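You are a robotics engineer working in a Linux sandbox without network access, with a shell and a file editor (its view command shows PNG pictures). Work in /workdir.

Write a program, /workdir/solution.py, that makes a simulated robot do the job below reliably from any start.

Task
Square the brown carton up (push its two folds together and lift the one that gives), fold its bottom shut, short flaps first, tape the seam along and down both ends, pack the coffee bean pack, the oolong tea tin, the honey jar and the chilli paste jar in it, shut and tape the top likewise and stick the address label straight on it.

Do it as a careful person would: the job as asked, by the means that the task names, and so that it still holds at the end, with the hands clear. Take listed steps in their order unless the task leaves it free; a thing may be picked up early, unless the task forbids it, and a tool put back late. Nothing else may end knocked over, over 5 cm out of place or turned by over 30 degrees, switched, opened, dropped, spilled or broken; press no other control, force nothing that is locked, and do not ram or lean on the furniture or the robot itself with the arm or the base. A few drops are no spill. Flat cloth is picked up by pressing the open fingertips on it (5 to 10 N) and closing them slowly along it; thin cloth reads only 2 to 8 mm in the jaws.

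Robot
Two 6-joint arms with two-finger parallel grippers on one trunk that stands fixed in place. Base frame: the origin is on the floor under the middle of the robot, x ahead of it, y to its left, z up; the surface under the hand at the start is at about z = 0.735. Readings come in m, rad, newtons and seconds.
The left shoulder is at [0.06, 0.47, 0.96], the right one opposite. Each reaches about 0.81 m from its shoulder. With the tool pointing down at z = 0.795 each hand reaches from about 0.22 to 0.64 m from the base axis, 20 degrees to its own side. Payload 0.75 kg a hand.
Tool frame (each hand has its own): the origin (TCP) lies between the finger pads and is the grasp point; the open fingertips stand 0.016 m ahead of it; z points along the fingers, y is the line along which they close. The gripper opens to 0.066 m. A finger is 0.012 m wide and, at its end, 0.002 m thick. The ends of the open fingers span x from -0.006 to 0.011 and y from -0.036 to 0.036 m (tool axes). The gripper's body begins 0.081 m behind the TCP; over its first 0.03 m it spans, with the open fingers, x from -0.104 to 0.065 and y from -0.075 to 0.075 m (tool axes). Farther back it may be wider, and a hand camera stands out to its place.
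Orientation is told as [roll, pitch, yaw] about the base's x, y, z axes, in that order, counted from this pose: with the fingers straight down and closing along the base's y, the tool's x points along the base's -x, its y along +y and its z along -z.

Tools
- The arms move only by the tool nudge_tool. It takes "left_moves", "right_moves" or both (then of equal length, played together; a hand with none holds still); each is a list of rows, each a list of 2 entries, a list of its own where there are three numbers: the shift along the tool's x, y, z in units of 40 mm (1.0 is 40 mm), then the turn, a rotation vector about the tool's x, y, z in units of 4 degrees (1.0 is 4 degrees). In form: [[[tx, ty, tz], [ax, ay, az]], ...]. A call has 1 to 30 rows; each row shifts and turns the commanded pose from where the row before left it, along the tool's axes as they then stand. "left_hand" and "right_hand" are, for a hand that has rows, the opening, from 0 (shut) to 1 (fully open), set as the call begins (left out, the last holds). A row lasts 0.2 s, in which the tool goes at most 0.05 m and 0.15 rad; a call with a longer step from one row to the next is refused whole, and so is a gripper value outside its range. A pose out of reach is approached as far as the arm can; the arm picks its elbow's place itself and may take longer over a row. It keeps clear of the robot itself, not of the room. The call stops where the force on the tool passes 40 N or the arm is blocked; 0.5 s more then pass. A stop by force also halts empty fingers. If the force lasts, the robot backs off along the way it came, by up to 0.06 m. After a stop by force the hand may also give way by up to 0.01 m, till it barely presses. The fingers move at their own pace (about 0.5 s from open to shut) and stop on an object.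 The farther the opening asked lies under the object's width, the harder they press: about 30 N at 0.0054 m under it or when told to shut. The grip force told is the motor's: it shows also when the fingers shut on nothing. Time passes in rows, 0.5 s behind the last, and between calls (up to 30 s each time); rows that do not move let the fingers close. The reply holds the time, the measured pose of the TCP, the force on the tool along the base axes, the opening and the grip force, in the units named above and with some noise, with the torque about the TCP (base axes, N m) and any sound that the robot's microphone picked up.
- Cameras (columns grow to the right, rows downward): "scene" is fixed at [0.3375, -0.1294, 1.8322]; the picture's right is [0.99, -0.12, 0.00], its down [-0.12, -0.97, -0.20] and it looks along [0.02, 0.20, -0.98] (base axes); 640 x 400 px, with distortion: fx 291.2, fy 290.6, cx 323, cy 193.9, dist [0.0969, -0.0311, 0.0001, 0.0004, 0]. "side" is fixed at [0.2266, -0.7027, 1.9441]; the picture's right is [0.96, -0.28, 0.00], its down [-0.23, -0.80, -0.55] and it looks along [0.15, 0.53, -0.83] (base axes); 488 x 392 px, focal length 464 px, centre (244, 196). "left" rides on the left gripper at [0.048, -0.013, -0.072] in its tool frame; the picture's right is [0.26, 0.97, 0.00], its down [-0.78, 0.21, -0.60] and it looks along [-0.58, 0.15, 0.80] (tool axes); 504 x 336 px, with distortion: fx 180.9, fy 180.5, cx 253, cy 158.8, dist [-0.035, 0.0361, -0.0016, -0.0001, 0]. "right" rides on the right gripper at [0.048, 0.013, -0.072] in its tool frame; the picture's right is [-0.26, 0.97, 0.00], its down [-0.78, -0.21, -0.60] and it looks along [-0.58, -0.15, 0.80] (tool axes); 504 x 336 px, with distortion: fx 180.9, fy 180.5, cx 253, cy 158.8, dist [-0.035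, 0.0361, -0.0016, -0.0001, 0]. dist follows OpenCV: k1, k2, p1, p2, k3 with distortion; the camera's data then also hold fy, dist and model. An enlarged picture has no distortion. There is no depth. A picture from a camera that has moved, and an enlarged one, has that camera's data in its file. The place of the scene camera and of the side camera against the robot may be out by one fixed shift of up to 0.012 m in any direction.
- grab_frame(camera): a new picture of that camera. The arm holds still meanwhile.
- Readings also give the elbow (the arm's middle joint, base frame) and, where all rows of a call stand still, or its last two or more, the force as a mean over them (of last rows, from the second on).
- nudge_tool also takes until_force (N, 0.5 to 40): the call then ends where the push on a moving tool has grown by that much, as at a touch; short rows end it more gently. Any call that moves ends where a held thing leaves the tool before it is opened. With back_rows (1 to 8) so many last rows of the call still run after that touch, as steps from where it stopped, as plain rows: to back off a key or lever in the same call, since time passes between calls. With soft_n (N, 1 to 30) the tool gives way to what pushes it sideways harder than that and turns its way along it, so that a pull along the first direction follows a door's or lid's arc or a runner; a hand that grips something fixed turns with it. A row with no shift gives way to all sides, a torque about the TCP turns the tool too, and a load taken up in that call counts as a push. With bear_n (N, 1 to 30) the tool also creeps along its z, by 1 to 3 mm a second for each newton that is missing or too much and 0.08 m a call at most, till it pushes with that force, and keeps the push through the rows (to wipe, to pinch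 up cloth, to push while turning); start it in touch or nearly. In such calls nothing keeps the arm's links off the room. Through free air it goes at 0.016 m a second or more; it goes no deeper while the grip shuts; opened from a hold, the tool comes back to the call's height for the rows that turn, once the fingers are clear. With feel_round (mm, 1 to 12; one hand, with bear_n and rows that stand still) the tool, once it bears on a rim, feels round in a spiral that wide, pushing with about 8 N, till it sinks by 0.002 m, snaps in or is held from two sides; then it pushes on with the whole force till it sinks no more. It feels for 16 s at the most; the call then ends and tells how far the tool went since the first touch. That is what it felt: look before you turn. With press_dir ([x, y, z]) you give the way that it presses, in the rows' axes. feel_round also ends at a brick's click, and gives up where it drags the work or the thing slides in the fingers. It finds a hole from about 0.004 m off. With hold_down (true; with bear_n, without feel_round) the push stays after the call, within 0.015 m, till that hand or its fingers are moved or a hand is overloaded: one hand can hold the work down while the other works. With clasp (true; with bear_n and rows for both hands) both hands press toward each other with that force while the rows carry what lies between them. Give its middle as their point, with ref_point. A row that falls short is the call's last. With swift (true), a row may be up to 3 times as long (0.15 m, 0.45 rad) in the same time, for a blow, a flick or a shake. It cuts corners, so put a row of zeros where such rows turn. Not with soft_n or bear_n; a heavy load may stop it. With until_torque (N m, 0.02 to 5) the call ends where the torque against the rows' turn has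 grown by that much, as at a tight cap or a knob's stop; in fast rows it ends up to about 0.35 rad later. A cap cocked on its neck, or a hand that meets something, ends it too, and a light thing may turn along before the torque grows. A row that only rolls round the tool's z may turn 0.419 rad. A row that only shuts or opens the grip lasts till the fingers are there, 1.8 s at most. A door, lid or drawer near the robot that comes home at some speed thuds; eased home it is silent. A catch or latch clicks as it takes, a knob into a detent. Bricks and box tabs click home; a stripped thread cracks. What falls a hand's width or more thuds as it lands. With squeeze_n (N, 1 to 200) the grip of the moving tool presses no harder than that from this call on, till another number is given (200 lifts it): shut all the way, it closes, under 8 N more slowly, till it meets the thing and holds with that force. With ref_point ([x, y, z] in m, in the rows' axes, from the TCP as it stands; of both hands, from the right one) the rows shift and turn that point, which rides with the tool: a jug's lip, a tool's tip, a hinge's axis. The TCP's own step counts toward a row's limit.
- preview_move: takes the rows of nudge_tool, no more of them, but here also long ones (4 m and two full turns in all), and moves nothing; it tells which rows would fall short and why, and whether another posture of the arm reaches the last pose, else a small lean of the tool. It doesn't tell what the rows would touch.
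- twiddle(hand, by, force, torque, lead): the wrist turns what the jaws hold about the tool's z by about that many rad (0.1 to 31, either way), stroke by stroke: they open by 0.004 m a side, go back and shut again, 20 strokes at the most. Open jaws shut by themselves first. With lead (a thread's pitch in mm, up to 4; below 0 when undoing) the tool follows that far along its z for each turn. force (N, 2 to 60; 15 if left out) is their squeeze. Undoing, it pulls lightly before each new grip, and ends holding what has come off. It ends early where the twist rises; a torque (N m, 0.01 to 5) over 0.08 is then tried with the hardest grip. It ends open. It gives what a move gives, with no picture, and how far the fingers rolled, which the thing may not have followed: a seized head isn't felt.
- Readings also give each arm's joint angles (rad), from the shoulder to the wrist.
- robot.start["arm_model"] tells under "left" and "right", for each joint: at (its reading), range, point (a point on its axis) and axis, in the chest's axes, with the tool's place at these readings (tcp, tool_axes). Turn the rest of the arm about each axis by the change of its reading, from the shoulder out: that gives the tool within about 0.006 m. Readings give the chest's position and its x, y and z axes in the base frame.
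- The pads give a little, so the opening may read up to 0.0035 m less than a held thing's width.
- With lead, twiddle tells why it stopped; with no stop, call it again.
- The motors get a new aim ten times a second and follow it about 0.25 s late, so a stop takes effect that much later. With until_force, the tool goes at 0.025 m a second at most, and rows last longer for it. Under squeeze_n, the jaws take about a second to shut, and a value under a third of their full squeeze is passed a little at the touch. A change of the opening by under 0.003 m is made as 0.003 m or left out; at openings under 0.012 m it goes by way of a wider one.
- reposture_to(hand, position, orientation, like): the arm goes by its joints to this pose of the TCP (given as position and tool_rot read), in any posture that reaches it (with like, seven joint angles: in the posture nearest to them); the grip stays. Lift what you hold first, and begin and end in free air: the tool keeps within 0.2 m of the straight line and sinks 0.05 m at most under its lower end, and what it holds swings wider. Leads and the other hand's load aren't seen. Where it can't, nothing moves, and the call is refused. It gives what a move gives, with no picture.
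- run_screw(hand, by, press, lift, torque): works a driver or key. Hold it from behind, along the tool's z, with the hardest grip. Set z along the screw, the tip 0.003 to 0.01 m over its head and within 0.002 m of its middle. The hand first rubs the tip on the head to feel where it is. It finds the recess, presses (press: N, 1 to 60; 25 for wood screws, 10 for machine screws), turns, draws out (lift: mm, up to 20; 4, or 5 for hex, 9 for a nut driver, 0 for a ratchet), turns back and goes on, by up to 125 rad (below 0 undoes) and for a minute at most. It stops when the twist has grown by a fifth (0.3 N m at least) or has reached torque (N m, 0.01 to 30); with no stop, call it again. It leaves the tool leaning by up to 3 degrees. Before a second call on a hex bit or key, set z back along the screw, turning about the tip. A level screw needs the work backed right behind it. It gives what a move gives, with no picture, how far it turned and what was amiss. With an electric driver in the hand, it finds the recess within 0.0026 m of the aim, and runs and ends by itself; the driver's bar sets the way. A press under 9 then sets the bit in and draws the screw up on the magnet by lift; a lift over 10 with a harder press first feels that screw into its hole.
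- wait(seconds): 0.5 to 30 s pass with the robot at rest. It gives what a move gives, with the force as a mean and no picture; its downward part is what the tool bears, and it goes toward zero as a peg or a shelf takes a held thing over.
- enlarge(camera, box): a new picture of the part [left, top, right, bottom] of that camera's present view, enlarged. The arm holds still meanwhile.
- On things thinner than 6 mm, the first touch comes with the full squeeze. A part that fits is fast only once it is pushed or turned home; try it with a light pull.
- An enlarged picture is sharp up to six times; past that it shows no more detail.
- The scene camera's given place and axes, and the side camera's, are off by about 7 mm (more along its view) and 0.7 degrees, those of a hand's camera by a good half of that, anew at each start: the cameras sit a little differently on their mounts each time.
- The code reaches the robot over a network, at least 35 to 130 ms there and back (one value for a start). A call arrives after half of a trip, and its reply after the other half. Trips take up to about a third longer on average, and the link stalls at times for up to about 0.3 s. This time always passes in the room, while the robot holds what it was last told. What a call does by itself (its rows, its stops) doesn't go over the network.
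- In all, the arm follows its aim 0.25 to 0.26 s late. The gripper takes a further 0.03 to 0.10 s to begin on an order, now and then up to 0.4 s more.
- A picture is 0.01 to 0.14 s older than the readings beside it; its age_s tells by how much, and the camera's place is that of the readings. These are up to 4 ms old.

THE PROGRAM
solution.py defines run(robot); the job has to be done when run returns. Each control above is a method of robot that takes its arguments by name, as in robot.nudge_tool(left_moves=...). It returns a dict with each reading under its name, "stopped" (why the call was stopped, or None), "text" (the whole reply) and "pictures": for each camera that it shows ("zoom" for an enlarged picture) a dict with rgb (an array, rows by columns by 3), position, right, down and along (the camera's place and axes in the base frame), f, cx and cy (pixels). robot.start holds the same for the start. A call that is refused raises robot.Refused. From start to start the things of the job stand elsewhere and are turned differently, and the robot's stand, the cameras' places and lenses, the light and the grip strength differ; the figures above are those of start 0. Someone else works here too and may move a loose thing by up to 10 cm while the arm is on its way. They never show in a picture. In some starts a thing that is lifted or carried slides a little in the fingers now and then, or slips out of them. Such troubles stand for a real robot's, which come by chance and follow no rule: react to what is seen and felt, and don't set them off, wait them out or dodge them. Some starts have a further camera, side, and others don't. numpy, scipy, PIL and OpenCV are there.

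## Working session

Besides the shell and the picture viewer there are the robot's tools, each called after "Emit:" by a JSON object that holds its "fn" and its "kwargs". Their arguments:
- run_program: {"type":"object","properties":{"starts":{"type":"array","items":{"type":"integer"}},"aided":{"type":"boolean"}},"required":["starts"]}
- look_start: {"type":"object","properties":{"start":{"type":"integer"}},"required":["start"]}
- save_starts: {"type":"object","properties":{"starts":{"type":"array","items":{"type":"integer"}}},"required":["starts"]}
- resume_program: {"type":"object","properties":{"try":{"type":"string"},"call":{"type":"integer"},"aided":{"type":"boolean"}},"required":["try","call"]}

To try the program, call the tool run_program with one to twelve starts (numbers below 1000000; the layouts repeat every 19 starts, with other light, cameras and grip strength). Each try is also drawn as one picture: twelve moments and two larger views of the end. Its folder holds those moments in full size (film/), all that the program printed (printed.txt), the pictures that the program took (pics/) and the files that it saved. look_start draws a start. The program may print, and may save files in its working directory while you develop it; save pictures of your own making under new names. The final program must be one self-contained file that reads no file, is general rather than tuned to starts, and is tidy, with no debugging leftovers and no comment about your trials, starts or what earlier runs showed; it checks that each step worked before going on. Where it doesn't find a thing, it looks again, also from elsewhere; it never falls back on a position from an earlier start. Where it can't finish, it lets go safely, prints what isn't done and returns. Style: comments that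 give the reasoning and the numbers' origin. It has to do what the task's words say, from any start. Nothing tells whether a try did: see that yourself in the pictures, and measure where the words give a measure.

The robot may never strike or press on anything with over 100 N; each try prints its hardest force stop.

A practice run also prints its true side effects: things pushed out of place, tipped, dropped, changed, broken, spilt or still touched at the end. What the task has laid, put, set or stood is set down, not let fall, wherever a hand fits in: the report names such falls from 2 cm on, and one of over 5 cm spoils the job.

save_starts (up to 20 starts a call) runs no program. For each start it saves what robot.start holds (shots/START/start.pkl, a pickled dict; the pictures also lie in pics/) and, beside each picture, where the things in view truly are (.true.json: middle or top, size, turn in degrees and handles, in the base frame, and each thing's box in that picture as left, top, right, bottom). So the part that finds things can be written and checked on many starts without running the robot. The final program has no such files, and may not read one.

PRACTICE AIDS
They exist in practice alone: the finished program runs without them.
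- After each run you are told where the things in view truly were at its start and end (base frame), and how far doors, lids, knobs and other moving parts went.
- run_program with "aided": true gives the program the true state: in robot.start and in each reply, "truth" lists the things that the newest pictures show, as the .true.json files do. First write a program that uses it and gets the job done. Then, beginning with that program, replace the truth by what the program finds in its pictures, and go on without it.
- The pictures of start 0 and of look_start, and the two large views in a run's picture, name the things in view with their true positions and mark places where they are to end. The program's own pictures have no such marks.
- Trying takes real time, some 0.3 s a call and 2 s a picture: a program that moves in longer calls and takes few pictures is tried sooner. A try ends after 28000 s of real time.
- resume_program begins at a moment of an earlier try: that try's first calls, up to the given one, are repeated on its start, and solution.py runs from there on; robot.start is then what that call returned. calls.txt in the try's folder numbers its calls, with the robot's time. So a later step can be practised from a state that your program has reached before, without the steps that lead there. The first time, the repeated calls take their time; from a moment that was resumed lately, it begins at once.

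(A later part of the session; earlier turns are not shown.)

Emit:
{"fn": "run_program", "kwargs": {"starts": [40,43,45,46,47,49,51,56,41], "aided": true}}

```text
start 40: the program ran to its end; ended at 1174 s after 673 calls; force stops 0; side effects: pc gun is still touched; picture: runs/105_start40/film.png
truly, at the start (base frame, m): brown carton middle [0.421, 0.072, 0.737], turned -95.0 degrees; coffee bean pack middle [0.436, 0.263, 0.779], turned 171.0 degrees; brown carton inside top [0.377, 0.076, 0.813], turned -95.0 degrees; oolong tea tin middle [0.347, 0.278, 0.776], turned 171.0 degrees; honey jar middle [0.451, 0.352, 0.771], turned 171.0 degrees; chilli paste jar middle [0.362, 0.367, 0.765], turned 171.0 degrees; address label middle [0.444, -0.406, 0.81], turned -90.0 degrees; brown carton back bottom flap middle [0.319, -0.069, 0.746], turned to 0.0 degrees (shut 90.0, open 0.0); brown carton back wall middle [0.408, -0.077, 0.746], turned to 178.0 degrees (shut 90.0, open 0.0); brown carton back top flap middle [0.496, -0.086, 0.746], turned to 0.0 degrees (shut 90.0, open 0.0); brown carton front bottom flap middle [0.333, 0.08, 0.737], turned to 0.0 degrees (shut 90.0, open 0.0); brown carton left bottom flap middle [0.34, 0.115, 0.743], turned to 0.0 degrees (shut 90.0, open 0.0); brown carton left wall middle [0.425, 0.107, 0.743], turned to 2.0 degrees (shut 90.0, open 0.0); flat produce tray middle [0.399, 0.315, 0.742], turned 171.0 degrees; red tape gun middle [0.455, -0.261, 0.764], turned 1.0 degrees; brown carton front top flap middle [0.51, 0.064, 0.737], turned to 0.0 degrees (shut 90.0, open 0.0)
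truly, at the end (base frame, m): brown carton middle [0.328, 0.016, 0.787], turned 91.0 degrees; coffee bean pack middle [0.405, -0.07, 0.781], turned -179.0 degrees; brown carton inside top [0.404, 0.018, 0.743], turned 91.0 degrees; oolong tea tin middle [0.401, 0.091, 0.778], turned 175.0 degrees; honey jar middle [0.405, 0.028, 0.769], turned 172.0 degrees; chilli paste jar middle [0.403, -0.025, 0.767], turned -4.0 degrees; address label middle [0.444, -0.406, 0.81], turned -90.0 degrees; brown carton right top flap middle [0.403, 0.092, 0.836], turned to 87.5 degrees (shut 90.0, open 0.0); brown carton back top flap middle [0.452, 0.021, 0.863], turned to 50.0 degrees (shut 90.0, open 0.0); brown carton front top flap middle [0.358, 0.017, 0.862], turned to 51.8 degrees (shut 90.0, open 0.0); red tape gun middle [0.481, -0.258, 0.777], turned 1.0 degrees; brown carton right wall middle [0.402, 0.131, 0.787], turned to 89.2 degrees (shut 90.0, open 0.0); label feeder middle [0.47, -0.406, 0.772], turned -90.0 degrees; brown carton back wall middle [0.481, 0.021, 0.787], turned to 90.8 degrees (shut 90.0, open 0.0); brown carton left top flap middle [0.406, -0.055, 0.836], turned to 87.7 degrees (shut 90.0, open 0.0); brown carton left wall middle [0.407, -0.093, 0.787], turned to 89.2 degrees (shut 90.0, open 0.0)
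truly, parts that move: brown carton back bottom flap turns from 90 (shut) to 0 (open) degrees: 0 at the start, -0.3 to 90.3 on the way, 90 at the end; brown carton back wall turns from 90 (shut) to 0 (open) degrees: 178 at the start, 45 to 178 on the way, 90.8 at the end; brown carton back top flap turns from 90 (shut) to 0 (open) degrees: 0 at the start, -54.7 to 90.3 on the way, 50 at the end; brown carton front bottom flap turns from 90 (shut) to 0 (open) degrees: 0 at the start, 0 to 90.3 on the way, 90 at the end; brown carton left bottom flap turns from 90 (shut) to 0 (open) degrees: 0 at the start, -0.5 to 91 on the way, 89.7 at the end; brown carton left wall turns from 90 (shut) to 0 (open) degrees: 2 at the start, 2 to 135 on the way, 89.2 at the end; brown carton front top flap turns from 90 (shut) to 0 (open) degrees: 0 at the start, -58 to 90.3 on the way, 51.8 at the end; brown carton left top flap turns from 90 (shut) to 0 (open) degrees: 0 at the start, -43.3 to 92.1 on the way, 87.7 at the end
While trying to tape2a: the tape does not run off the gun
While trying to tape2a: the tape gun does not sit in the hand as it should
While trying to tape2a: the tape gun does not sit in the hand as it should
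While trying to tape2a: the tape gun does not sit in the hand as it should
While trying to tape2a: the tape gun does not sit in the hand as it should

start 43: the program ran to its end; ended at 1495 s after 861 calls; force stops 0; side effects: none; picture: runs/105_start43/film.png
truly, at the start (base frame, m): brown carton middle [0.418, 0.076, 0.737], turned -102.0 degrees; coffee bean pack middle [0.449, 0.445, 0.779], turned 0.0 degrees; brown carton inside top [0.375, 0.085, 0.813], turned -102.0 degrees; oolong tea tin middle [0.539, 0.445, 0.776], turned 0.0 degrees; honey jar middle [0.449, 0.355, 0.771], turned 0.0 degrees; chilli paste jar middle [0.539, 0.355, 0.765], turned 0.0 degrees; address label middle [0.444, -0.406, 0.81], turned -90.0 degrees; brown carton back wall middle [0.386, -0.071, 0.746], turned to 178.0 degrees (shut 90.0, open 0.0); brown carton back bottom flap middle [0.299, -0.052, 0.746], turned to 0.0 degrees (shut 90.0, open 0.0); brown carton back top flap middle [0.472, -0.09, 0.746], turned to 0.0 degrees (shut 90.0, open 0.0); flat produce tray middle [0.494, 0.4, 0.742], turned 0.0 degrees; brown carton front bottom flap middle [0.331, 0.095, 0.737], turned to 0.0 degrees (shut 90.0, open 0.0); brown carton left wall middle [0.426, 0.11, 0.743], turned to 2.0 degrees (shut 90.0, open 0.0); brown carton left bottom flap middle [0.343, 0.128, 0.743], turned to 0.0 degrees (shut 90.0, open 0.0); brown carton front top flap middle [0.505, 0.056, 0.737], turned to 0.0 degrees (shut 90.0, open 0.0); brown carton left top flap middle [0.509, 0.092, 0.743], turned to 0.0 degrees (shut 90.0, open 0.0)
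truly, at the end (base frame, m): brown carton middle [0.492, 0.022, 0.787], turned -89.0 degrees; coffee bean pack middle [0.415, 0.11, 0.781], turned -180.0 degrees; brown carton inside top [0.415, 0.021, 0.743], turned -89.0 degrees; oolong tea tin middle [0.417, -0.056, 0.778], turned -178.0 degrees; honey jar middle [0.415, 0.008, 0.769], turned 116.0 degrees; chilli paste jar middle [0.416, 0.064, 0.767], turned -179.0 degrees; address label middle [0.39, 0.015, 0.84], turned -8.0 degrees
truly, parts that move: brown carton back wall turns from 90 (shut) to 0 (open) degrees: 178 at the start, 45 to 178 on the way, 91 at the end; brown carton back bottom flap turns from 90 (shut) to 0 (open) degrees: 0 at the start, -0.4 to 90.3 on the way, 90 at the end; brown carton back top flap turns from 90 (shut) to 0 (open) degrees: 0 at the start, -58.5 to 90.3 on the way, 90.3 at the end; brown carton front bottom flap turns from 90 (shut) to 0 (open) degrees: 0 at the start, 0 to 90.3 on the way, 90 at the end; brown carton left wall turns from 90 (shut) to 0 (open) degrees: 2 at the start, 2 to 135 on the way, 89 at the end; brown carton left bottom flap turns from 90 (shut) to 0 (open) degrees: 0 at the start, -0.5 to 91.3 on the way, 89.7 at the end; brown carton front top flap turns from 90 (shut) to 0 (open) degrees: 0 at the start, -58.5 to 90.3 on the way, 90.2 at the end; brown carton left top flap turns from 90 (shut) to 0 (open) degrees: 0 at the start, -43.1 to 90 on the way, 89.9 at the end

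start 45: the program ran to its end; ended at 747 s after 432 calls; force stops 0; side effects: none; picture: runs/105_start45/film.png
truly, at the start (base frame, m): brown carton middle [0.361, 0.13, 0.737], turned -91.0 degrees; coffee bean pack middle [0.369, 0.528, 0.779], turned -28.0 degrees; brown carton inside top [0.316, 0.131, 0.813], turned -91.0 degrees; oolong tea tin middle [0.449, 0.486, 0.776], turned -28.0 degrees; honey jar middle [0.327, 0.449, 0.771], turned -28.0 degrees; chilli paste jar middle [0.406, 0.406, 0.765], turned -28.0 degrees; address label middle [0.394, -0.356, 0.81], turned -90.0 degrees; flat produce tray middle [0.388, 0.467, 0.742], turned -28.0 degrees; brown carton back bottom flap middle [0.268, -0.018, 0.746], turned to 0.0 degrees (shut 90.0, open 0.0); brown carton back wall middle [0.357, -0.02, 0.746], turned to 178.0 degrees (shut 90.0, open 0.0); brown carton front bottom flap middle [0.272, 0.131, 0.737], turned to 0.0 degrees (shut 90.0, open 0.0); brown carton left bottom flap middle [0.276, 0.166, 0.743], turned to 0.0 degrees (shut 90.0, open 0.0); brown carton left wall middle [0.361, 0.165, 0.743], turned to 2.0 degrees (shut 90.0, open 0.0); brown carton back top flap middle [0.446, -0.022, 0.746], turned to 0.0 degrees (shut 90.0, open 0.0); brown carton front top flap middle [0.449, 0.128, 0.737], turned to 0.0 degrees (shut 90.0, open 0.0); brown carton left top flap middle [0.446, 0.163, 0.743], turned to 0.0 degrees (shut 90.0, open 0.0)
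truly, at the end (base frame, m): brown carton middle [0.254, 0.023, 0.787], turned 90.0 degrees; coffee bean pack middle [0.369, 0.528, 0.779], turned -28.0 degrees; brown carton inside top [0.33, 0.023, 0.743], turned 90.0 degrees; oolong tea tin middle [0.449, 0.486, 0.776], turned -28.0 degrees; honey jar middle [0.327, 0.449, 0.771], turned -28.0 degrees; chilli paste jar middle [0.406, 0.406, 0.765], turned -28.0 degrees; address label middle [0.394, -0.356, 0.81], turned -90.0 degrees
truly, parts that move: brown carton back bottom flap turns from 90 (shut) to 0 (open) degrees: 0 at the start, -0.9 to 90.3 on the way, 90.2 at the end; brown carton back wall turns from 90 (shut) to 0 (open) degrees: 178 at the start, 45 to 178 on the way, 89.6 at the end; brown carton front bottom flap turns from 90 (shut) to 0 (open) degrees: 0 at the start, -0.3 to 90.3 on the way, 90.1 at the end; brown carton left bottom flap turns from 90 (shut) to 0 (open) degrees: 0 at the start, -11.2 to 90 on the way, 89.9 at the end; brown carton left wall turns from 90 (shut) to 0 (open) degrees: 2 at the start, 2 to 135 on the way, 90.4 at the end; brown carton back top flap turns from 90 (shut) to 0 (open) degrees: 0 at the start, -1.5 to 1.8 on the way, -1.5 at the end; brown carton front top flap turns from 90 (shut) to 0 (open) degrees: 0 at the start, -1.8 to 5 on the way, 1.3 at the end; brown carton left top flap turns from 90 (shut) to 0 (open) degrees: 0 at the start, 0 to 0.1 on the way, 0.1 at the end
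While trying to carry2: the right arm does not get into the posture it needs
While trying to carry2: the right arm does not get into the posture it needs
While trying to carry2: the right arm does not get into the posture it needs

start 46: the program ran to its end; ended at 304 s after 179 calls; force stops 0; side effects: pc carton left bottom is still touched; pc carton back bottom is still touched; pc carton front bottom is still touched; pc carton front top is still touched; picture: runs/105_start46/film.png
truly, at the start (base frame, m): brown carton middle [0.372, 0.176, 0.737], turned -92.0 degrees; coffee bean pack middle [0.43, 0.433, 0.779], turned -127.0 degrees; brown carton inside top [0.328, 0.178, 0.813], turned -92.0 degrees; oolong tea tin middle [0.375, 0.362, 0.776], turned -127.0 degrees; honey jar middle [0.359, 0.488, 0.771], turned -127.0 degrees; chilli paste jar middle [0.304, 0.417, 0.765], turned -127.0 degrees; address label middle [0.394, -0.306, 0.81], turned -90.0 degrees; brown carton back bottom flap middle [0.277, 0.03, 0.746], turned to 0.0 degrees (shut 90.0, open 0.0); brown carton back wall middle [0.366, 0.027, 0.746], turned to 178.0 degrees (shut 90.0, open 0.0); brown carton back top flap middle [0.454, 0.023, 0.746], turned to 0.0 degrees (shut 90.0, open 0.0); brown carton front bottom flap middle [0.283, 0.18, 0.737], turned to 0.0 degrees (shut 90.0, open 0.0); brown carton left bottom flap middle [0.289, 0.215, 0.743], turned to 0.0 degrees (shut 90.0, open 0.0); brown carton left wall middle [0.374, 0.211, 0.743], turned to 2.0 degrees (shut 90.0, open 0.0); red tape gun middle [0.409, -0.165, 0.764], turned 0.0 degrees; brown carton front top flap middle [0.461, 0.172, 0.737], turned to 0.0 degrees (shut 90.0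, open 0.0); flat produce tray middle [0.367, 0.425, 0.742], turned -127.0 degrees
truly, at the end (base frame, m): brown carton middle [0.119, 0.574, 0.953], turned -59.0 degrees; coffee bean pack middle [0.43, 0.443, 0.779], turned -125.0 degrees; brown carton inside top [0.176, 0.562, 1.019], turned -59.0 degrees; oolong tea tin middle [0.378, 0.37, 0.776], turned -125.0 degrees; honey jar middle [0.356, 0.496, 0.771], turned -125.0 degrees; chilli paste jar middle [0.304, 0.422, 0.765], turned -125.0 degrees; address label middle [0.394, -0.306, 0.81], turned -90.0 degrees; brown carton back bottom flap middle [0.253, 0.55, 1.086], turned to -27.2 degrees (shut 90.0, open 0.0); brown carton left bottom flap middle [0.139, 0.604, 1.069], turned to 65.7 degrees (shut 90.0, open 0.0); brown carton back wall middle [0.256, 0.601, 1.016], turned to 93.2 degrees (shut 90.0, open 0.0); brown carton left wall middle [0.138, 0.67, 1.042], turned to 86.8 degrees (shut 90.0, open 0.0); brown carton left top flap middle [0.157, 0.724, 0.98], turned to 0.0 degrees (shut 90.0, open 0.0); brown carton back top flap middle [0.276, 0.658, 0.951], turned to -1.2 degrees (shut 90.0, open 0.0); brown carton front bottom flap middle [0.099, 0.517, 1.018], turned to -1.0 degrees (shut 90.0, open 0.0); brown carton right bottom flap middle [0.21, 0.479, 0.996], turned to 46.9 degrees (shut 90.0, open 0.0); red tape gun middle [0.409, -0.165, 0.764], turned 0.0 degrees
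truly, parts that move: brown carton back bottom flap turns from 90 (shut) to 0 (open) degrees: 0 at the start, -31.8 to 29 on the way, -27.2 at the end; brown carton back wall turns from 90 (shut) to 0 (open) degrees: 178 at the start, 45 to 178 on the way, 93.2 at the end; brown carton back top flap turns from 90 (shut) to 0 (open) degrees: 0 at the start, -1.2 to 1.1 on the way, -1.2 at the end; brown carton front bottom flap turns from 90 (shut) to 0 (open) degrees: 0 at the start, -1 to 4.8 on the way, -1 at the end; brown carton left bottom flap turns from 90 (shut) to 0 (open) degrees: 0 at the start, -1.3 to 88.5 on the way, 65.7 at the end; brown carton left wall turns from 90 (shut) to 0 (open) degrees: 2 at the start, 2 to 135 on the way, 86.8 at the end; brown carton front top flap turns from 90 (shut) to 0 (open) degrees: 0 at the start, 0 to 2.2 on the way, 2.2 at the end; brown carton left top flap turns from 90 (shut) to 0 (open) degrees: 0 at the start, 0 to 0 on the way, 0 at the end
While trying to long1: the far flap jams on the short ones
While trying to long1: the left arm has met something
While trying to long1: the left arm has met something
While trying to long1: the left arm has met something
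While trying to long1: the left arm has met something

start 47: the program ran to its end; ended at 1418 s after 803 calls; force stops 0; side effects: none; picture: runs/105_start47/film.png
truly, at the start (base frame, m): brown carton middle [0.475, 0.043, 0.737], turned -84.0 degrees; coffee bean pack middle [0.486, 0.291, 0.779], turned 117.0 degrees; brown carton inside top [0.431, 0.038, 0.813], turned -84.0 degrees; oolong tea tin middle [0.445, 0.371, 0.776], turned 117.0 degrees; honey jar middle [0.566, 0.332, 0.771], turned 117.0 degrees; chilli paste jar middle [0.525, 0.412, 0.765], turned 117.0 degrees; address label middle [0.494, -0.456, 0.81], turned -90.0 degrees; brown carton back bottom flap middle [0.402, -0.116, 0.746], turned to 0.0 degrees (shut 90.0, open 0.0); brown carton front bottom flap middle [0.387, 0.034, 0.737], turned to 0.0 degrees (shut 90.0, open 0.0); brown carton left bottom flap middle [0.387, 0.069, 0.743], turned to 0.0 degrees (shut 90.0, open 0.0); brown carton back wall middle [0.491, -0.106, 0.746], turned to 178.0 degrees (shut 90.0, open 0.0); brown carton left wall middle [0.472, 0.078, 0.743], turned to 2.0 degrees (shut 90.0, open 0.0); flat produce tray middle [0.505, 0.351, 0.742], turned 117.0 degrees; brown carton back top flap middle [0.579, -0.097, 0.746], turned to 0.0 degrees (shut 90.0, open 0.0); brown carton front top flap middle [0.564, 0.052, 0.737], turned to 0.0 degrees (shut 90.0, open 0.0); brown carton left top flap middle [0.556, 0.086, 0.743], turned to 0.0 degrees (shut 90.0, open 0.0)
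truly, at the end (base frame, m): brown carton middle [0.487, 0.02, 0.787], turned -88.0 degrees; coffee bean pack middle [0.409, 0.108, 0.781], turned -177.0 degrees; brown carton inside top [0.411, 0.017, 0.743], turned -88.0 degrees; oolong tea tin middle [0.413, -0.058, 0.778], turned -60.0 degrees; honey jar middle [0.413, 0.006, 0.769], turned -59.0 degrees; chilli paste jar middle [0.412, 0.06, 0.767], turned 150.0 degrees; address label middle [0.385, 0.015, 0.84], turned -7.0 degrees
truly, parts that move: brown carton back bottom flap turns from 90 (shut) to 0 (open) degrees: 0 at the start, -0.3 to 90.3 on the way, 90 at the end; brown carton front bottom flap turns from 90 (shut) to 0 (open) degrees: 0 at the start, 0 to 90.3 on the way, 90 at the end; brown carton left bottom flap turns from 90 (shut) to 0 (open) degrees: 0 at the start, -11.2 to 90 on the way, 89.7 at the end; brown carton back wall turns from 90 (shut) to 0 (open) degrees: 178 at the start, 45 to 178 on the way, 89.9 at the end; brown carton left wall turns from 90 (shut) to 0 (open) degrees: 2 at the start, 2 to 135 on the way, 90.1 at the end; brown carton back top flap turns from 90 (shut) to 0 (open) degrees: 0 at the start, -55.7 to 90.3 on the way, 90.3 at the end; brown carton front top flap turns from 90 (shut) to 0 (open) degrees: 0 at the start, -58 to 90.3 on the way, 90.2 at the end; brown carton left top flap turns from 90 (shut) to 0 (open) degrees: 0 at the start, -43.2 to 96.6 on the way, 90 at the end
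While trying to carry2: the right arm does not get into the posture it needs

start 49: the program ran to its end; ended at 1422 s after 790 calls; force stops 0; side effects: none; picture: runs/105_start49/film.png
truly, at the start (base frame, m): coffee bean pack middle [0.52, 0.31, 0.779], turned 102.0 degrees; brown carton inside top [0.45, 0.029, 0.813], turned -90.0 degrees; oolong tea tin middle [0.502, 0.398, 0.776], turned 102.0 degrees; honey jar middle [0.608, 0.328, 0.771], turned 102.0 degrees; chilli paste jar middle [0.59, 0.416, 0.765], turned 102.0 degrees; address label middle [0.494, -0.456, 0.81], turned -90.0 degrees; brown carton back bottom flap middle [0.406, -0.121, 0.746], turned to 0.0 degrees (shut 90.0, open 0.0); brown carton front bottom flap middle [0.406, 0.029, 0.737], turned to 0.0 degrees (shut 90.0, open 0.0); brown carton left bottom flap middle [0.41, 0.064, 0.743], turned to 0.0 degrees (shut 90.0, open 0.0); brown carton back wall middle [0.495, -0.121, 0.746], turned to 178.0 degrees (shut 90.0, open 0.0); brown carton left wall middle [0.495, 0.064, 0.743], turned to 2.0 degrees (shut 90.0, open 0.0); flat produce tray middle [0.555, 0.363, 0.742], turned 102.0 degrees; brown carton back top flap middle [0.584, -0.121, 0.746], turned to 0.0 degrees (shut 90.0, open 0.0)
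truly, at the end (base frame, m): brown carton middle [0.489, 0.024, 0.787], turned -90.0 degrees; coffee bean pack middle [0.414, 0.117, 0.781], turned 179.0 degrees; brown carton inside top [0.413, 0.025, 0.743], turned -90.0 degrees; oolong tea tin middle [0.414, -0.052, 0.778], turned -78.0 degrees; honey jar middle [0.414, 0.013, 0.769], turned -81.0 degrees; chilli paste jar middle [0.411, 0.068, 0.767], turned -79.0 degrees; address label middle [0.387, 0.021, 0.84], turned 0.0 degrees
truly, parts that move: brown carton back bottom flap turns from 90 (shut) to 0 (open) degrees: 0 at the start, -1.6 to 90.3 on the way, 90 at the end; brown carton front bottom flap turns from 90 (shut) to 0 (open) degrees: 0 at the start, -1.3 to 90.3 on the way, 90 at the end; brown carton left bottom flap turns from 90 (shut) to 0 (open) degrees: 0 at the start, -1.5 to 90 on the way, 89.7 at the end; brown carton back wall turns from 90 (shut) to 0 (open) degrees: 178 at the start, 45 to 178 on the way, 89.6 at the end; brown carton left wall turns from 90 (shut) to 0 (open) degrees: 2 at the start, 2 to 135 on the way, 90.4 at the end; brown carton back top flap turns from 90 (shut) to 0 (open) degrees: 0 at the start, -59.9 to 90.3 on the way, 90.3 at the end; brown carton left top flap turns from 90 (shut) to 0 (open) degrees: 0 at the start, -43.2 to 95.1 on the way, 90 at the end; brown carton front top flap turns from 90 (shut) to 0 (open) degrees: 0 at the start, -52 to 90.3 on the way, 90.2 at the end

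start 51: the program ran to its end; ended at 1409 s after 814 calls; force stops 0; side effects: none; picture: runs/105_start51/film.png
truly, at the start (base frame, m): brown carton middle [0.378, 0.239, 0.737], turned -93.0 degrees; coffee bean pack middle [0.33, 0.616, 0.779], turned -11.0 degrees; brown carton inside top [0.334, 0.241, 0.813], turned -93.0 degrees; oolong tea tin middle [0.419, 0.599, 0.776], turned -11.0 degrees; honey jar middle [0.313, 0.527, 0.771], turned -11.0 degrees; chilli paste jar middle [0.402, 0.51, 0.765], turned -11.0 degrees; address label middle [0.394, -0.256, 0.81], turned -90.0 degrees; brown carton back wall middle [0.371, 0.089, 0.746], turned to 178.0 degrees (shut 90.0, open 0.0); red tape gun middle [0.422, -0.106, 0.764], turned -2.0 degrees; brown carton back bottom flap middle [0.282, 0.093, 0.746], turned to 0.0 degrees (shut 90.0, open 0.0); brown carton back top flap middle [0.46, 0.085, 0.746], turned to 0.0 degrees (shut 90.0, open 0.0); label feeder middle [0.42, -0.256, 0.772], turned -90.0 degrees; brown carton front bottom flap middle [0.289, 0.243, 0.737], turned to 0.0 degrees (shut 90.0, open 0.0); flat produce tray middle [0.366, 0.563, 0.742], turned -11.0 degrees; brown carton front top flap middle [0.467, 0.234, 0.737], turned to 0.0 degrees (shut 90.0, open 0.0); brown carton left wall middle [0.38, 0.274, 0.743], turned to 2.0 degrees (shut 90.0, open 0.0)
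truly, at the end (base frame, m): brown carton middle [0.483, 0.113, 0.787], turned -93.0 degrees; coffee bean pack middle [0.414, 0.205, 0.781], turned 178.0 degrees; brown carton inside top [0.407, 0.117, 0.743], turned -93.0 degrees; oolong tea tin middle [0.407, 0.035, 0.778], turned 168.0 degrees; honey jar middle [0.405, 0.101, 0.771], turned 131.0 degrees; chilli paste jar middle [0.41, 0.156, 0.767], turned 166.0 degrees; address label middle [0.387, 0.111, 0.84], turned -14.0 degrees
truly, parts that move: brown carton back wall turns from 90 (shut) to 0 (open) degrees: 178 at the start, 45 to 178 on the way, 91.1 at the end; brown carton back bottom flap turns from 90 (shut) to 0 (open) degrees: 0 at the start, 0 to 90.3 on the way, 90 at the end; brown carton back top flap turns from 90 (shut) to 0 (open) degrees: 0 at the start, -59.5 to 90.3 on the way, 90.2 at the end; brown carton front bottom flap turns from 90 (shut) to 0 (open) degrees: 0 at the start, 0 to 90.3 on the way, 90 at the end; brown carton front top flap turns from 90 (shut) to 0 (open) degrees: 0 at the start, -52.9 to 90.3 on the way, 90.1 at the end; brown carton left wall turns from 90 (shut) to 0 (open) degrees: 2 at the start, 2 to 135 on the way, 88.9 at the end; brown carton left bottom flap turns from 90 (shut) to 0 (open) degrees: 0 at the start, -11.4 to 94.6 on the way, 89.7 at the end; brown carton left top flap turns from 90 (shut) to 0 (open) degrees: 0 at the start, -43.4 to 90 on the way, 89.9 at the end

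start 56: the program ran to its end; ended at 1372 s after 756 calls; force stops 0; side effects: none; picture: runs/105_start56/film.png
truly, at the start (base frame, m): brown carton middle [0.411, 0.177, 0.737], turned -79.0 degrees; coffee bean pack middle [0.483, 0.458, 0.779], turned -160.0 degrees; brown carton inside top [0.367, 0.168, 0.813], turned -79.0 degrees; oolong tea tin middle [0.398, 0.428, 0.776], turned -160.0 degrees; honey jar middle [0.452, 0.543, 0.771], turned -160.0 degrees; chilli paste jar middle [0.368, 0.513, 0.765], turned -160.0 degrees; address label middle [0.444, -0.306, 0.81], turned -90.0 degrees; flat produce tray middle [0.425, 0.486, 0.742], turned -160.0 degrees; label feeder middle [0.47, -0.306, 0.772], turned -90.0 degrees; brown carton left wall middle [0.404, 0.211, 0.743], turned to 2.0 degrees (shut 90.0, open 0.0); brown carton left top flap middle [0.487, 0.228, 0.743], turned to 0.0 degrees (shut 90.0, open 0.0); brown carton left bottom flap middle [0.321, 0.194, 0.743], turned to 0.0 degrees (shut 90.0, open 0.0); brown carton front top flap middle [0.498, 0.194, 0.737], turned to 0.0 degrees (shut 90.0, open 0.0); brown carton front bottom flap middle [0.324, 0.159, 0.737], turned to 0.0 degrees (shut 90.0, open 0.0); red tape gun middle [0.459, -0.153, 0.764], turned -2.0 degrees
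truly, at the end (base frame, m): brown carton middle [0.478, 0.108, 0.787], turned -92.0 degrees; coffee bean pack middle [0.406, 0.2, 0.781], turned -3.0 degrees; brown carton inside top [0.402, 0.111, 0.743], turned -92.0 degrees; oolong tea tin middle [0.403, 0.031, 0.778], turned 20.0 degrees; honey jar middle [0.403, 0.097, 0.769], turned 136.0 degrees; chilli paste jar middle [0.405, 0.152, 0.767], turned 107.0 degrees; address label middle [0.371, 0.104, 0.84], turned -3.0 degrees
truly, parts that move: brown carton left wall turns from 90 (shut) to 0 (open) degrees: 2 at the start, 2 to 135 on the way, 89 at the end; brown carton left top flap turns from 90 (shut) to 0 (open) degrees: 0 at the start, -43.4 to 90 on the way, 89.9 at the end; brown carton left bottom flap turns from 90 (shut) to 0 (open) degrees: 0 at the start, -10.2 to 90.8 on the way, 89.7 at the end; brown carton front top flap turns from 90 (shut) to 0 (open) degrees: 0 at the start, -50 to 90.3 on the way, 90.2 at the end; brown carton front bottom flap turns from 90 (shut) to 0 (open) degrees: 0 at the start, 0 to 90.3 on the way, 90 at the end; brown carton back wall turns from 90 (shut) to 0 (open) degrees: 178 at the start, 45 to 178 on the way, 91 at the end; brown carton back bottom flap turns from 90 (shut) to 0 (open) degrees: 0 at the start, 0 to 90.3 on the way, 90 at the end; brown carton back top flap turns from 90 (shut) to 0 (open) degrees: 0 at the start, -59.8 to 90.3 on the way, 90.3 at the end
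While trying to label: the label is not to be found

start 41: the program ran to its end; ended at 1633 s after 910 calls; force stops 0; side effects: none; picture: runs/105_start41/film.png
truly, at the start (base frame, m): brown carton middle [0.373, 0.016, 0.737], turned -91.0 degrees; coffee bean pack middle [0.516, 0.232, 0.779], turned -172.0 degrees; brown carton inside top [0.329, 0.017, 0.813], turned -91.0 degrees; oolong tea tin middle [0.427, 0.219, 0.776], turned -172.0 degrees; honey jar middle [0.503, 0.321, 0.771], turned -172.0 degrees; chilli paste jar middle [0.414, 0.308, 0.765], turned -172.0 degrees; address label middle [0.394, -0.456, 0.81], turned -90.0 degrees; brown carton back wall middle [0.37, -0.133, 0.746], turned to 178.0 degrees (shut 90.0, open 0.0); brown carton back bottom flap middle [0.282, -0.132, 0.746], turned to 0.0 degrees (shut 90.0, open 0.0); brown carton back top flap middle [0.459, -0.135, 0.746], turned to 0.0 degrees (shut 90.0, open 0.0); flat produce tray middle [0.465, 0.27, 0.742], turned -172.0 degrees; brown carton front bottom flap middle [0.285, 0.018, 0.737], turned to 0.0 degrees (shut 90.0, open 0.0); brown carton left wall middle [0.374, 0.051, 0.743], turned to 2.0 degrees (shut 90.0, open 0.0); brown carton left bottom flap middle [0.289, 0.053, 0.743], turned to 0.0 degrees (shut 90.0, open 0.0); red tape gun middle [0.416, -0.306, 0.764], turned 1.0 degrees; brown carton front top flap middle [0.462, 0.015, 0.737], turned to 0.0 degrees (shut 90.0, open 0.0)
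truly, at the end (base frame, m): brown carton middle [0.483, 0.027, 0.787], turned -90.0 degrees; coffee bean pack middle [0.407, 0.117, 0.781], turned -1.0 degrees; brown carton inside top [0.406, 0.027, 0.743], turned -90.0 degrees; oolong tea tin middle [0.404, -0.051, 0.778], turned -20.0 degrees; honey jar middle [0.404, 0.012, 0.771], turned 4.0 degrees; chilli paste jar middle [0.409, 0.067, 0.767], turned -52.0 degrees; address label middle [0.371, 0.022, 0.84], turned 2.0 degrees
truly, parts that move: brown carton back wall turns from 90 (shut) to 0 (open) degrees: 178 at the start, 45 to 178 on the way, 91.1 at the end; brown carton back bottom flap turns from 90 (shut) to 0 (open) degrees: 0 at the start, -0.3 to 90.3 on the way, 90 at the end; brown carton back top flap turns from 90 (shut) to 0 (open) degrees: 0 at the start, -54.7 to 90.3 on the way, 90.3 at the end; brown carton front bottom flap turns from 90 (shut) to 0 (open) degrees: 0 at the start, 0 to 90.3 on the way, 90 at the end; brown carton left wall turns from 90 (shut) to 0 (open) degrees: 2 at the start, 2 to 135 on the way, 88.9 at the end; brown carton left bottom flap turns from 90 (shut) to 0 (open) degrees: 0 at the start, -1.3 to 92.6 on the way, 89.7 at the end; brown carton front top flap turns from 90 (shut) to 0 (open) degrees: 0 at the start, -60.8 to 90.3 on the way, 90.1 at the end; brown carton left top flap turns from 90 (shut) to 0 (open) degrees: 0 at the start, -43.4 to 91.8 on the way, 90 at the end
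```

```bash
cd /workdir; for s in 40 41 43 45 46 47 49 51 56; do echo == $s $(grep "^CK" runs/105_start$s/log.txt | sed -n '1p;$p' | cut -d' ' -f2,7,9); grep -A12 "STEP long" runs/105_start$s/log.txt | grep "forked\|right off\|near shut" | sed 's/low \[.*\] \[\(.*\)\] \[\(.*\)\] \[/L[\1] R[\2] [/; s/  */ /g; s/\[ /[/g; s/> #[0-9]* //; s/: \[[^]]*\]//' | cut -c1-170 | grep -v "near shut.*90 90 90"; grep -A3 "STEP splay" runs/105_start$s/log.txt | grep CARTON | cut -c1-110; done
```

```text
== 40 ready 260 7 long2 260 72
 forked yaw -1.5 tilt 0 skew 3 up [1 4 87 90] L[7 4 12] R[7 0 25] [0.0029, 0.0]
 right off yaw -2.0 tilt 1 skew 3 up [38 2 87 92] L[1 1 4] R[0 0 0] [0.0029, 0.0]
 forked yaw 0.5 tilt 0 skew 1 up [0 -3 81 80] L[6 2 5] R[9 3 29] [0.0026, 0.0]
 right off yaw 0.0 tilt 0 skew -1 up [39 0 89 84] L[3 1 -1] R[0 2 0] [0.0032, 0.0]
   CARTON #428  [0.31, 0.3] [ 0.401 -0.019  0.838] yaw 1.1 tilt 0 skew 0 up [-27 -27 -31 -31] low [90 90 90 90
== 41 ready 531 31 smooth 531 103
 forked yaw -2.2 tilt 0 skew 3 up [1 1 82 83] L[9 4 10] R[4 3 25] [0.003, 0.0]
 right off yaw -2.5 tilt 1 skew 2 up [36 1 84 88] L[1 1 3] R[1 1 -1] [0.0031, 0.0]
 forked yaw 0.7 tilt 0 skew 1 up [-1 3 81 80] L[3 2 4] R[10 2 30] [0.0025, 0.0]
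 right off yaw 0.0 tilt 0 skew -1 up [39 0 89 84] L[0 2 -1] R[2 0 -1] [0.0034, 0.0]
   CARTON #514  [0.29, 0.29] [ 0.402 -0.017  0.838] yaw -4.4 tilt 0 skew 0 up [-25 -31 -22 -25] low [90 90 90 
== 43 ready 714 35 smooth 714 89
 forked yaw -1.3 tilt 0 skew 2 up [0 4 86 79] L[4 1 7] R[9 4 30] [0.0023, 0.0]
 right off yaw -1.9 tilt 2 skew -0 up [34 1 86 84] L[-1 -3 6] R[2 1 2] [0.003, 0.0]
 forked yaw 0.8 tilt 0 skew 0 up [-1 0 82 80] L[4 -2 4] R[7 3 29] [0.0026, 0.0]
 right off yaw 1.2 tilt 0 skew -1 up [38 -6 88 84] L[-1 -4 -1] R[0 0 1] [0.003, 0.0]
   CARTON #495  [0.3, 0.3] [0.403 0.017 0.838] yaw 1.0 tilt 0 skew -0 up [-28 -29 -30 -32] low [90 90 90 90] e
== 45 ready 260 7 up2 260 34
 forked yaw -0.3 tilt 0 skew 3 up [1 1 81 81] L[6 5 8] R[5 4 30] [0.0028, 0.0]
 right off yaw 2.4 tilt 2 skew 0 up [27 0 83 84] L[-2 0 8] R[0 1 0] [0.0078, 0.0]
== 46 ready 260 7 short1 260 28
 forked yaw -0.3 tilt 0 skew 3 up [0 0 82 80] L[4 2 8] R[8 3 31] [0.0025, 0.0]
 right off yaw 2.8 tilt 4 skew 0 up [26 1 83 84] L[0 -2 13] R[1 0 1] [0.0057, 0.0]
== 47 ready 260 7 smooth 287 76
 forked yaw -1.1 tilt 0 skew 2 up [0 4 84 79] L[6 2 9] R[6 3 31] [0.0028, 0.0]
 right off yaw -0.4 tilt 3 skew 0 up [33 1 85 85] L[-2 -4 8] R[0 0 0] [0.0032, 0.0]
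 forked yaw 0.4 tilt 0 skew 1 up [-1 -13 83 96] L[1 -2 4] R[0 -1 2] [0.0024, 0.0]
 right off yaw 0.5 tilt 0 skew 1 up [38 -13 90 86] L[-2 -2 -1] R[1 -1 -1] [0.0038, 0.0]
   CARTON #420  [0.28, 0.29] [ 0.399 -0.016  0.838] yaw 2.0 tilt 0 skew 1 up [-38 -28 -31 -32] low [90 90 90 9
== 49 ready 260 7 smooth 260 75
 forked yaw 1.1 tilt 0 skew 3 up [0 0 74 80] L[6 3 8] R[7 1 28] [0.0022, 0.0]
 right off yaw 1.5 tilt 2 skew 0 up [34 0 85 86] L[-2 0 5] R[1 0 2] [0.0031, 0.0]
 forked yaw 0.3 tilt 0 skew 0 up [-2 -11 77 94] L[4 0 6] R[0 -1 2] [0.0025, 0.0]
 right off yaw 0.1 tilt 0 skew 1 up [36 -10 86 86] L[1 -2 0] R[2 0 -1] [0.0028, 0.0]
   CARTON #410  [0.31, 0.31] [ 0.4   -0.004  0.838] yaw 2.8 tilt 0 skew 0 up [-29 -25 -29 -32] low [90 90 90 9
== 51 ready 259 7 smooth 259 66
 forked yaw -1.0 tilt 0 skew 3 up [0 3 86 82] L[5 3 3] R[4 3 25] [0.0027, 0.0]
 right off yaw -1.9 tilt 1 skew 1 up [38 1 89 87] L[2 2 1] R[0 1 1] [0.0034, 0.0]
 forked yaw 2.3 tilt 0 skew -0 up [-1 0 79 80] L[5 3 4] R[9 4 29] [0.0024, 0.0]
 right off yaw 2.3 tilt 0 skew -1 up [36 0 87 84] L[2 3 0] R[1 0 -1] [0.0029, 0.0]
   CARTON #422  [0.31, 0.3] [0.397 0.106 0.838] yaw 1.8 tilt 0 skew -1 up [-29 -25 -30 -32] low [90 90 90 90] 
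== 56 ready 259 7 smooth 259 82
 forked yaw -1.2 tilt 0 skew 2 up [1 2 82 85] L[7 4 7] R[5 1 16] [0.0029, 0.0]
 right off yaw -1.6 tilt 0 skew 2 up [36 2 84 88] L[4 3 1] R[-1 2 -1] [0.003, 0.0]
 forked yaw 2.9 tilt 0 skew -0 up [-1 -2 80 80] L[3 3 3] R[7 3 27] [0.0025, 0.0]
 right off yaw 2.3 tilt 0 skew -2 up [38 0 88 84] L[1 5 -1] R[0 1 0] [0.0029, 0.0]
   CARTON #405  [0.32, 0.32] [0.398 0.088 0.838] yaw 2.1 tilt 0 skew -0 up [-29 -25 -30 -32] low [90 90 90 90]
```

```bash
cd /workdir && C=230 ./S 105 tape2a 40 40;  C=250 ./S 105 carry2 12 45; C=250 ./S 105 carry2 8 47
```

```text
== 40
STEP tape2a
 SEEN gun 0.97 [0.484 -0.24 0.764] 3 moved [0. 0. 0.] err None 
#597 t=1065.0 r [0.42 -0.149 1.015] e[-1 -4 -5] r[-1.4 0.7 -0.3] F[-2.6 -1.9 0.1] w0.036 0.0 q[0.69 -0.04 2.2 -0.4 -0.16 -0.39]
 !! ['begin', 'travel', 'swing'] ['reposture']
#599 t=1072.5 r [0.412 -0.27 0.838] e[3 5 1] r[3.9 -0.6 -0.5] F[-1.7 -1.5 0.9] w0.036 0.1 q[0.48 0.36 1.86 -3.06 -0.89 0.4 ]
 !! ['begin', 'travel', 'swing'] ['right hand out of reach, approached as far as the arm can: row 2 (row 2: joint 4 at its end (1 is at the shoulder); short by 0.006 m and 0.07 rad)']
 GUN 0.34 phi 23 [-8. -1.] [-2. 0.] [2 -1 -1 4 -2 -2]
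 CARTON #613 [0.27, 0.17] [0.4 0.015 0.838] yaw 0.2 tilt 0 skew 0 up [90 90 90 90] low [90 90 90 90] err [-1 -2 0 1 2 0 0 0]
 GUN 0.35 phi 31 [-11. 0.] [-4. 0.] [2 2 -4 4 -1 -3]
 GUN 0.37 phi 31 [-11. 0.] [-4. 0.] [1 2 -3 3 -1 -3]
 RIPS 0 [-1. -5. -10.]
 > #629 rolled: [0.401 0.017 0.838] yaw 0.1 tilt 0 skew -1 up [88 90 90 90] low [90 90 90 90] [8 -2 18] [-1 -5 -10] [0.0655, 0.0258]
 GUN 0.19 phi 7 [-16. -4.] [6. 1.] [-24 -17 28 -29 2 23]
 RIPS 0 [-1. -2. -11.]
 > #639 rolled: [0.401 0.017 0.838] yaw 0.1 tilt 0 skew -1 up [89 90 90 90] low [90 90 90 90] [8 -2 18] [-1 -2 -11] [0.0655, 0.0255]
 GUN 0.17 phi 5 [-16. -5.] [5. -0.] [-22 -18 29 -27 2 23]
 !! MISHAP tape2a the tape does not run off the gun
 > #643 mishap: [0.401 0.017 0.838] yaw 0.1 tilt 0 skew -1 up [89 90 90 90] low [90 90 90 90] [8 -2 18] [-2 5 -8] [0.0655, 0.0241]
 !! REFUSED reposture right [0.6525 -0.0074 2.1969 0.6092 0.154 -1.8606] [0.7219 -0.1776 2.3086 0.6323 -0.1344 -1.1199] it found no way there; nothing moved
#649 t=1150.7 r [0.397 -0.274 0.813] e[0 20 8] r[7. -1.5 -5.6] F[-4. -0.9 -0.1] w0.0217 32.6 q[0.54 0.32 2.02 -3.06 -0.66 0.55]
 !! ['return_gun', 'travel', 'swing'] ['right hand out of reach, approached as far as the arm can: row 19 (row 19: joint 4 at its end (1 is at the shoulder); short by 0.009 m and 0.087 rad)']
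 GUN 0.15 phi 17 [-4. -10.] [-3. 1.] [-46 4 25 -45 1 35]
 !! MISHAP tape2a the tape gun does not sit in the hand as it should
 > #656 mishap: [0.398 0.022 0.838] yaw 1.7 tilt 0 skew -1 up [50 52 88 88] low [90 90 90 90] [4 0 7] [-1 0 -1] [0.0658, 0.0217]
 GUN 0.14 phi 17 [-4. -10.] [-2. 1.] [-45 4 26 -44 1 34]
 !! MISHAP tape2a the tape gun does not sit in the hand as it should
 > #661 mishap: [0.398 0.022 0.838] yaw 1.7 tilt 0 skew -1 up [50 52 88 88] low [90 90 90 90] [4 0 8] [-1 0 0] [0.0658, 0.0217]
 GUN 0.13 phi 17 [-3. -9.] [-3. 1.] [-47 4 26 -44 1 34]
 !! MISHAP tape2a the tape gun does not sit in the hand as it should
 > #666 mishap: [0.398 0.022 0.838] yaw 1.7 tilt 0 skew -1 up [50 52 88 88] low [90 90 90 90] [4 0 8] [0 0 1] [0.0658, 0.0217]
 GUN 0.13 phi 17 [-3. -9.] [-3. 1.] [-46 4 26 -45 1 33]
 !! MISHAP tape2a the tape gun does not sit in the hand as it should
 > #671 mishap: [0.398 0.022 0.838] yaw 1.7 tilt 0 skew -1 up [50 52 88 88] low [90 90 90 90] [4 0 9] [0 0 1] [0.0658, 0.0217]
TROUBLE tape2a could not tape2a
 > #672 trouble: [0.398 0.022 0.838] yaw 1.7 tilt 0 skew -1 up [50 52 88 88] low [90 90 90 90] [4 0 9] [0 0 1] [0.0658, 0.0217]
== 45
STEP carry2
 CHOICE carry the carton 0.63 (-20, (1, 1))
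#395 t=672.9 r [0.321 -0.026 0.916] e[3 -15 9] r[4. 2.2 -1. ] F[-1.8 -5.8 -0.5] w0.0354 0.1 q[1.22 0.87 0.77 -0.58 1.94 1. ]
 !! ['carry', 'begin', 'travel'] ['right hand out of reach, approached as far as the arm can: row 7 (row 7: the arm would meet the other arm; short by 0.018 m and 0.07 rad)']
#396 t=673.7 r [0.321 -0.026 0.916] e[3 -15 9] r[3.9 2.2 -0.9] F[-3. -7. -1.4] w0.0354 0.1 q[1.22 0.87 0.77 -0.58 1.94 1. ]
 !! ['begin', 'travel', 'swing'] ['right hand out of reach, approached as far as the arm can: row 1 (row 1: the arm would meet the other arm; short by 0.009 m and 0.035 rad)']
#397 t=674.4 r [0.321 -0.026 0.916] e[3 -15 9] r[3.9 2.2 -0.9] F[-1.9 -5.9 -0.2] w0.0354 0.1 q[1.22 0.87 0.77 -0.58 1.94 1. ]
 !! ['begin', 'travel', 'swing'] ['right hand out of reach, approached as far as the arm can: row 1 (row 1: the arm would meet the other arm; short by 0.009 m and 0.035 rad)']
#398 t=675.2 r [0.321 -0.026 0.916] e[3 -15 9] r[3.9 2.2 -0.9] F[-1.7 -4.9 0. ] w0.0354 0.1 q[1.22 0.88 0.77 -0.58 1.94 1. ]
 !! ['begin', 'travel', 'swing'] ['right hand out of reach, approached as far as the arm can: row 1 (row 1: the arm would meet the other arm; short by 0.008 m and 0.035 rad)']
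 !! MISHAP carry2 the right arm does not get into the posture it needs
 > #399 mishap: [0.34 0.024 0.838] yaw 0.2 tilt 0 skew 0 up [-2 1 0 0] low [90 90 90 90] [-1 0 0] [0 0 0] [0.0354, 0.0354]
== 47
STEP carry2
#383 t=682.0 r [0.349 -0.08 0.927] e[5 -80 46] r[17.4 6.6 -1.8] F[-2.6 -4.1 -0.5] w0.0353 0.1 q[0.87 0.31 1.44 -0.1 1.45 0.87]
 !! ['carry', 'begin', 'travel'] ['right hand out of reach, approached as far as the arm can: row 2 (row 2: the arm would meet the other arm; short by 0.009 m and 0.035 rad)']
#384 t=682.9 r [0.349 -0.08 0.927] e[5 -80 46] r[17.2 6.6 -1.7] F[-2.5 -3.7 -2.1] w0.0353 0.1 q[0.87 0.31 1.44 -0.11 1.45 0.87]
 !! ['begin', 'travel', 'swing'] ['right hand out of reach, approached as far as the arm can: row 1 (row 1: the arm would meet the other arm; short by 0.017 m and 0.07 rad)']
#385 t=683.6 r [0.349 -0.08 0.927] e[5 -79 46] r[17.2 6.6 -1.7] F[-2.1 -4.5 -0.5] w0.0353 0.1 q[0.87 0.32 1.44 -0.11 1.45 0.87]
 !! ['begin', 'travel', 'swing'] ['right hand out of reach, approached as far as the arm can: row 1 (row 1: the arm would meet the other arm; short by 0.017 m and 0.07 rad)']
#386 t=684.4 r [0.349 -0.08 0.927] e[5 -79 47] r[17.3 6.5 -1.6] F[-1.9 -3.9 -0.8] w0.0353 0.0 q[0.87 0.31 1.44 -0.11 1.45 0.87]
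```

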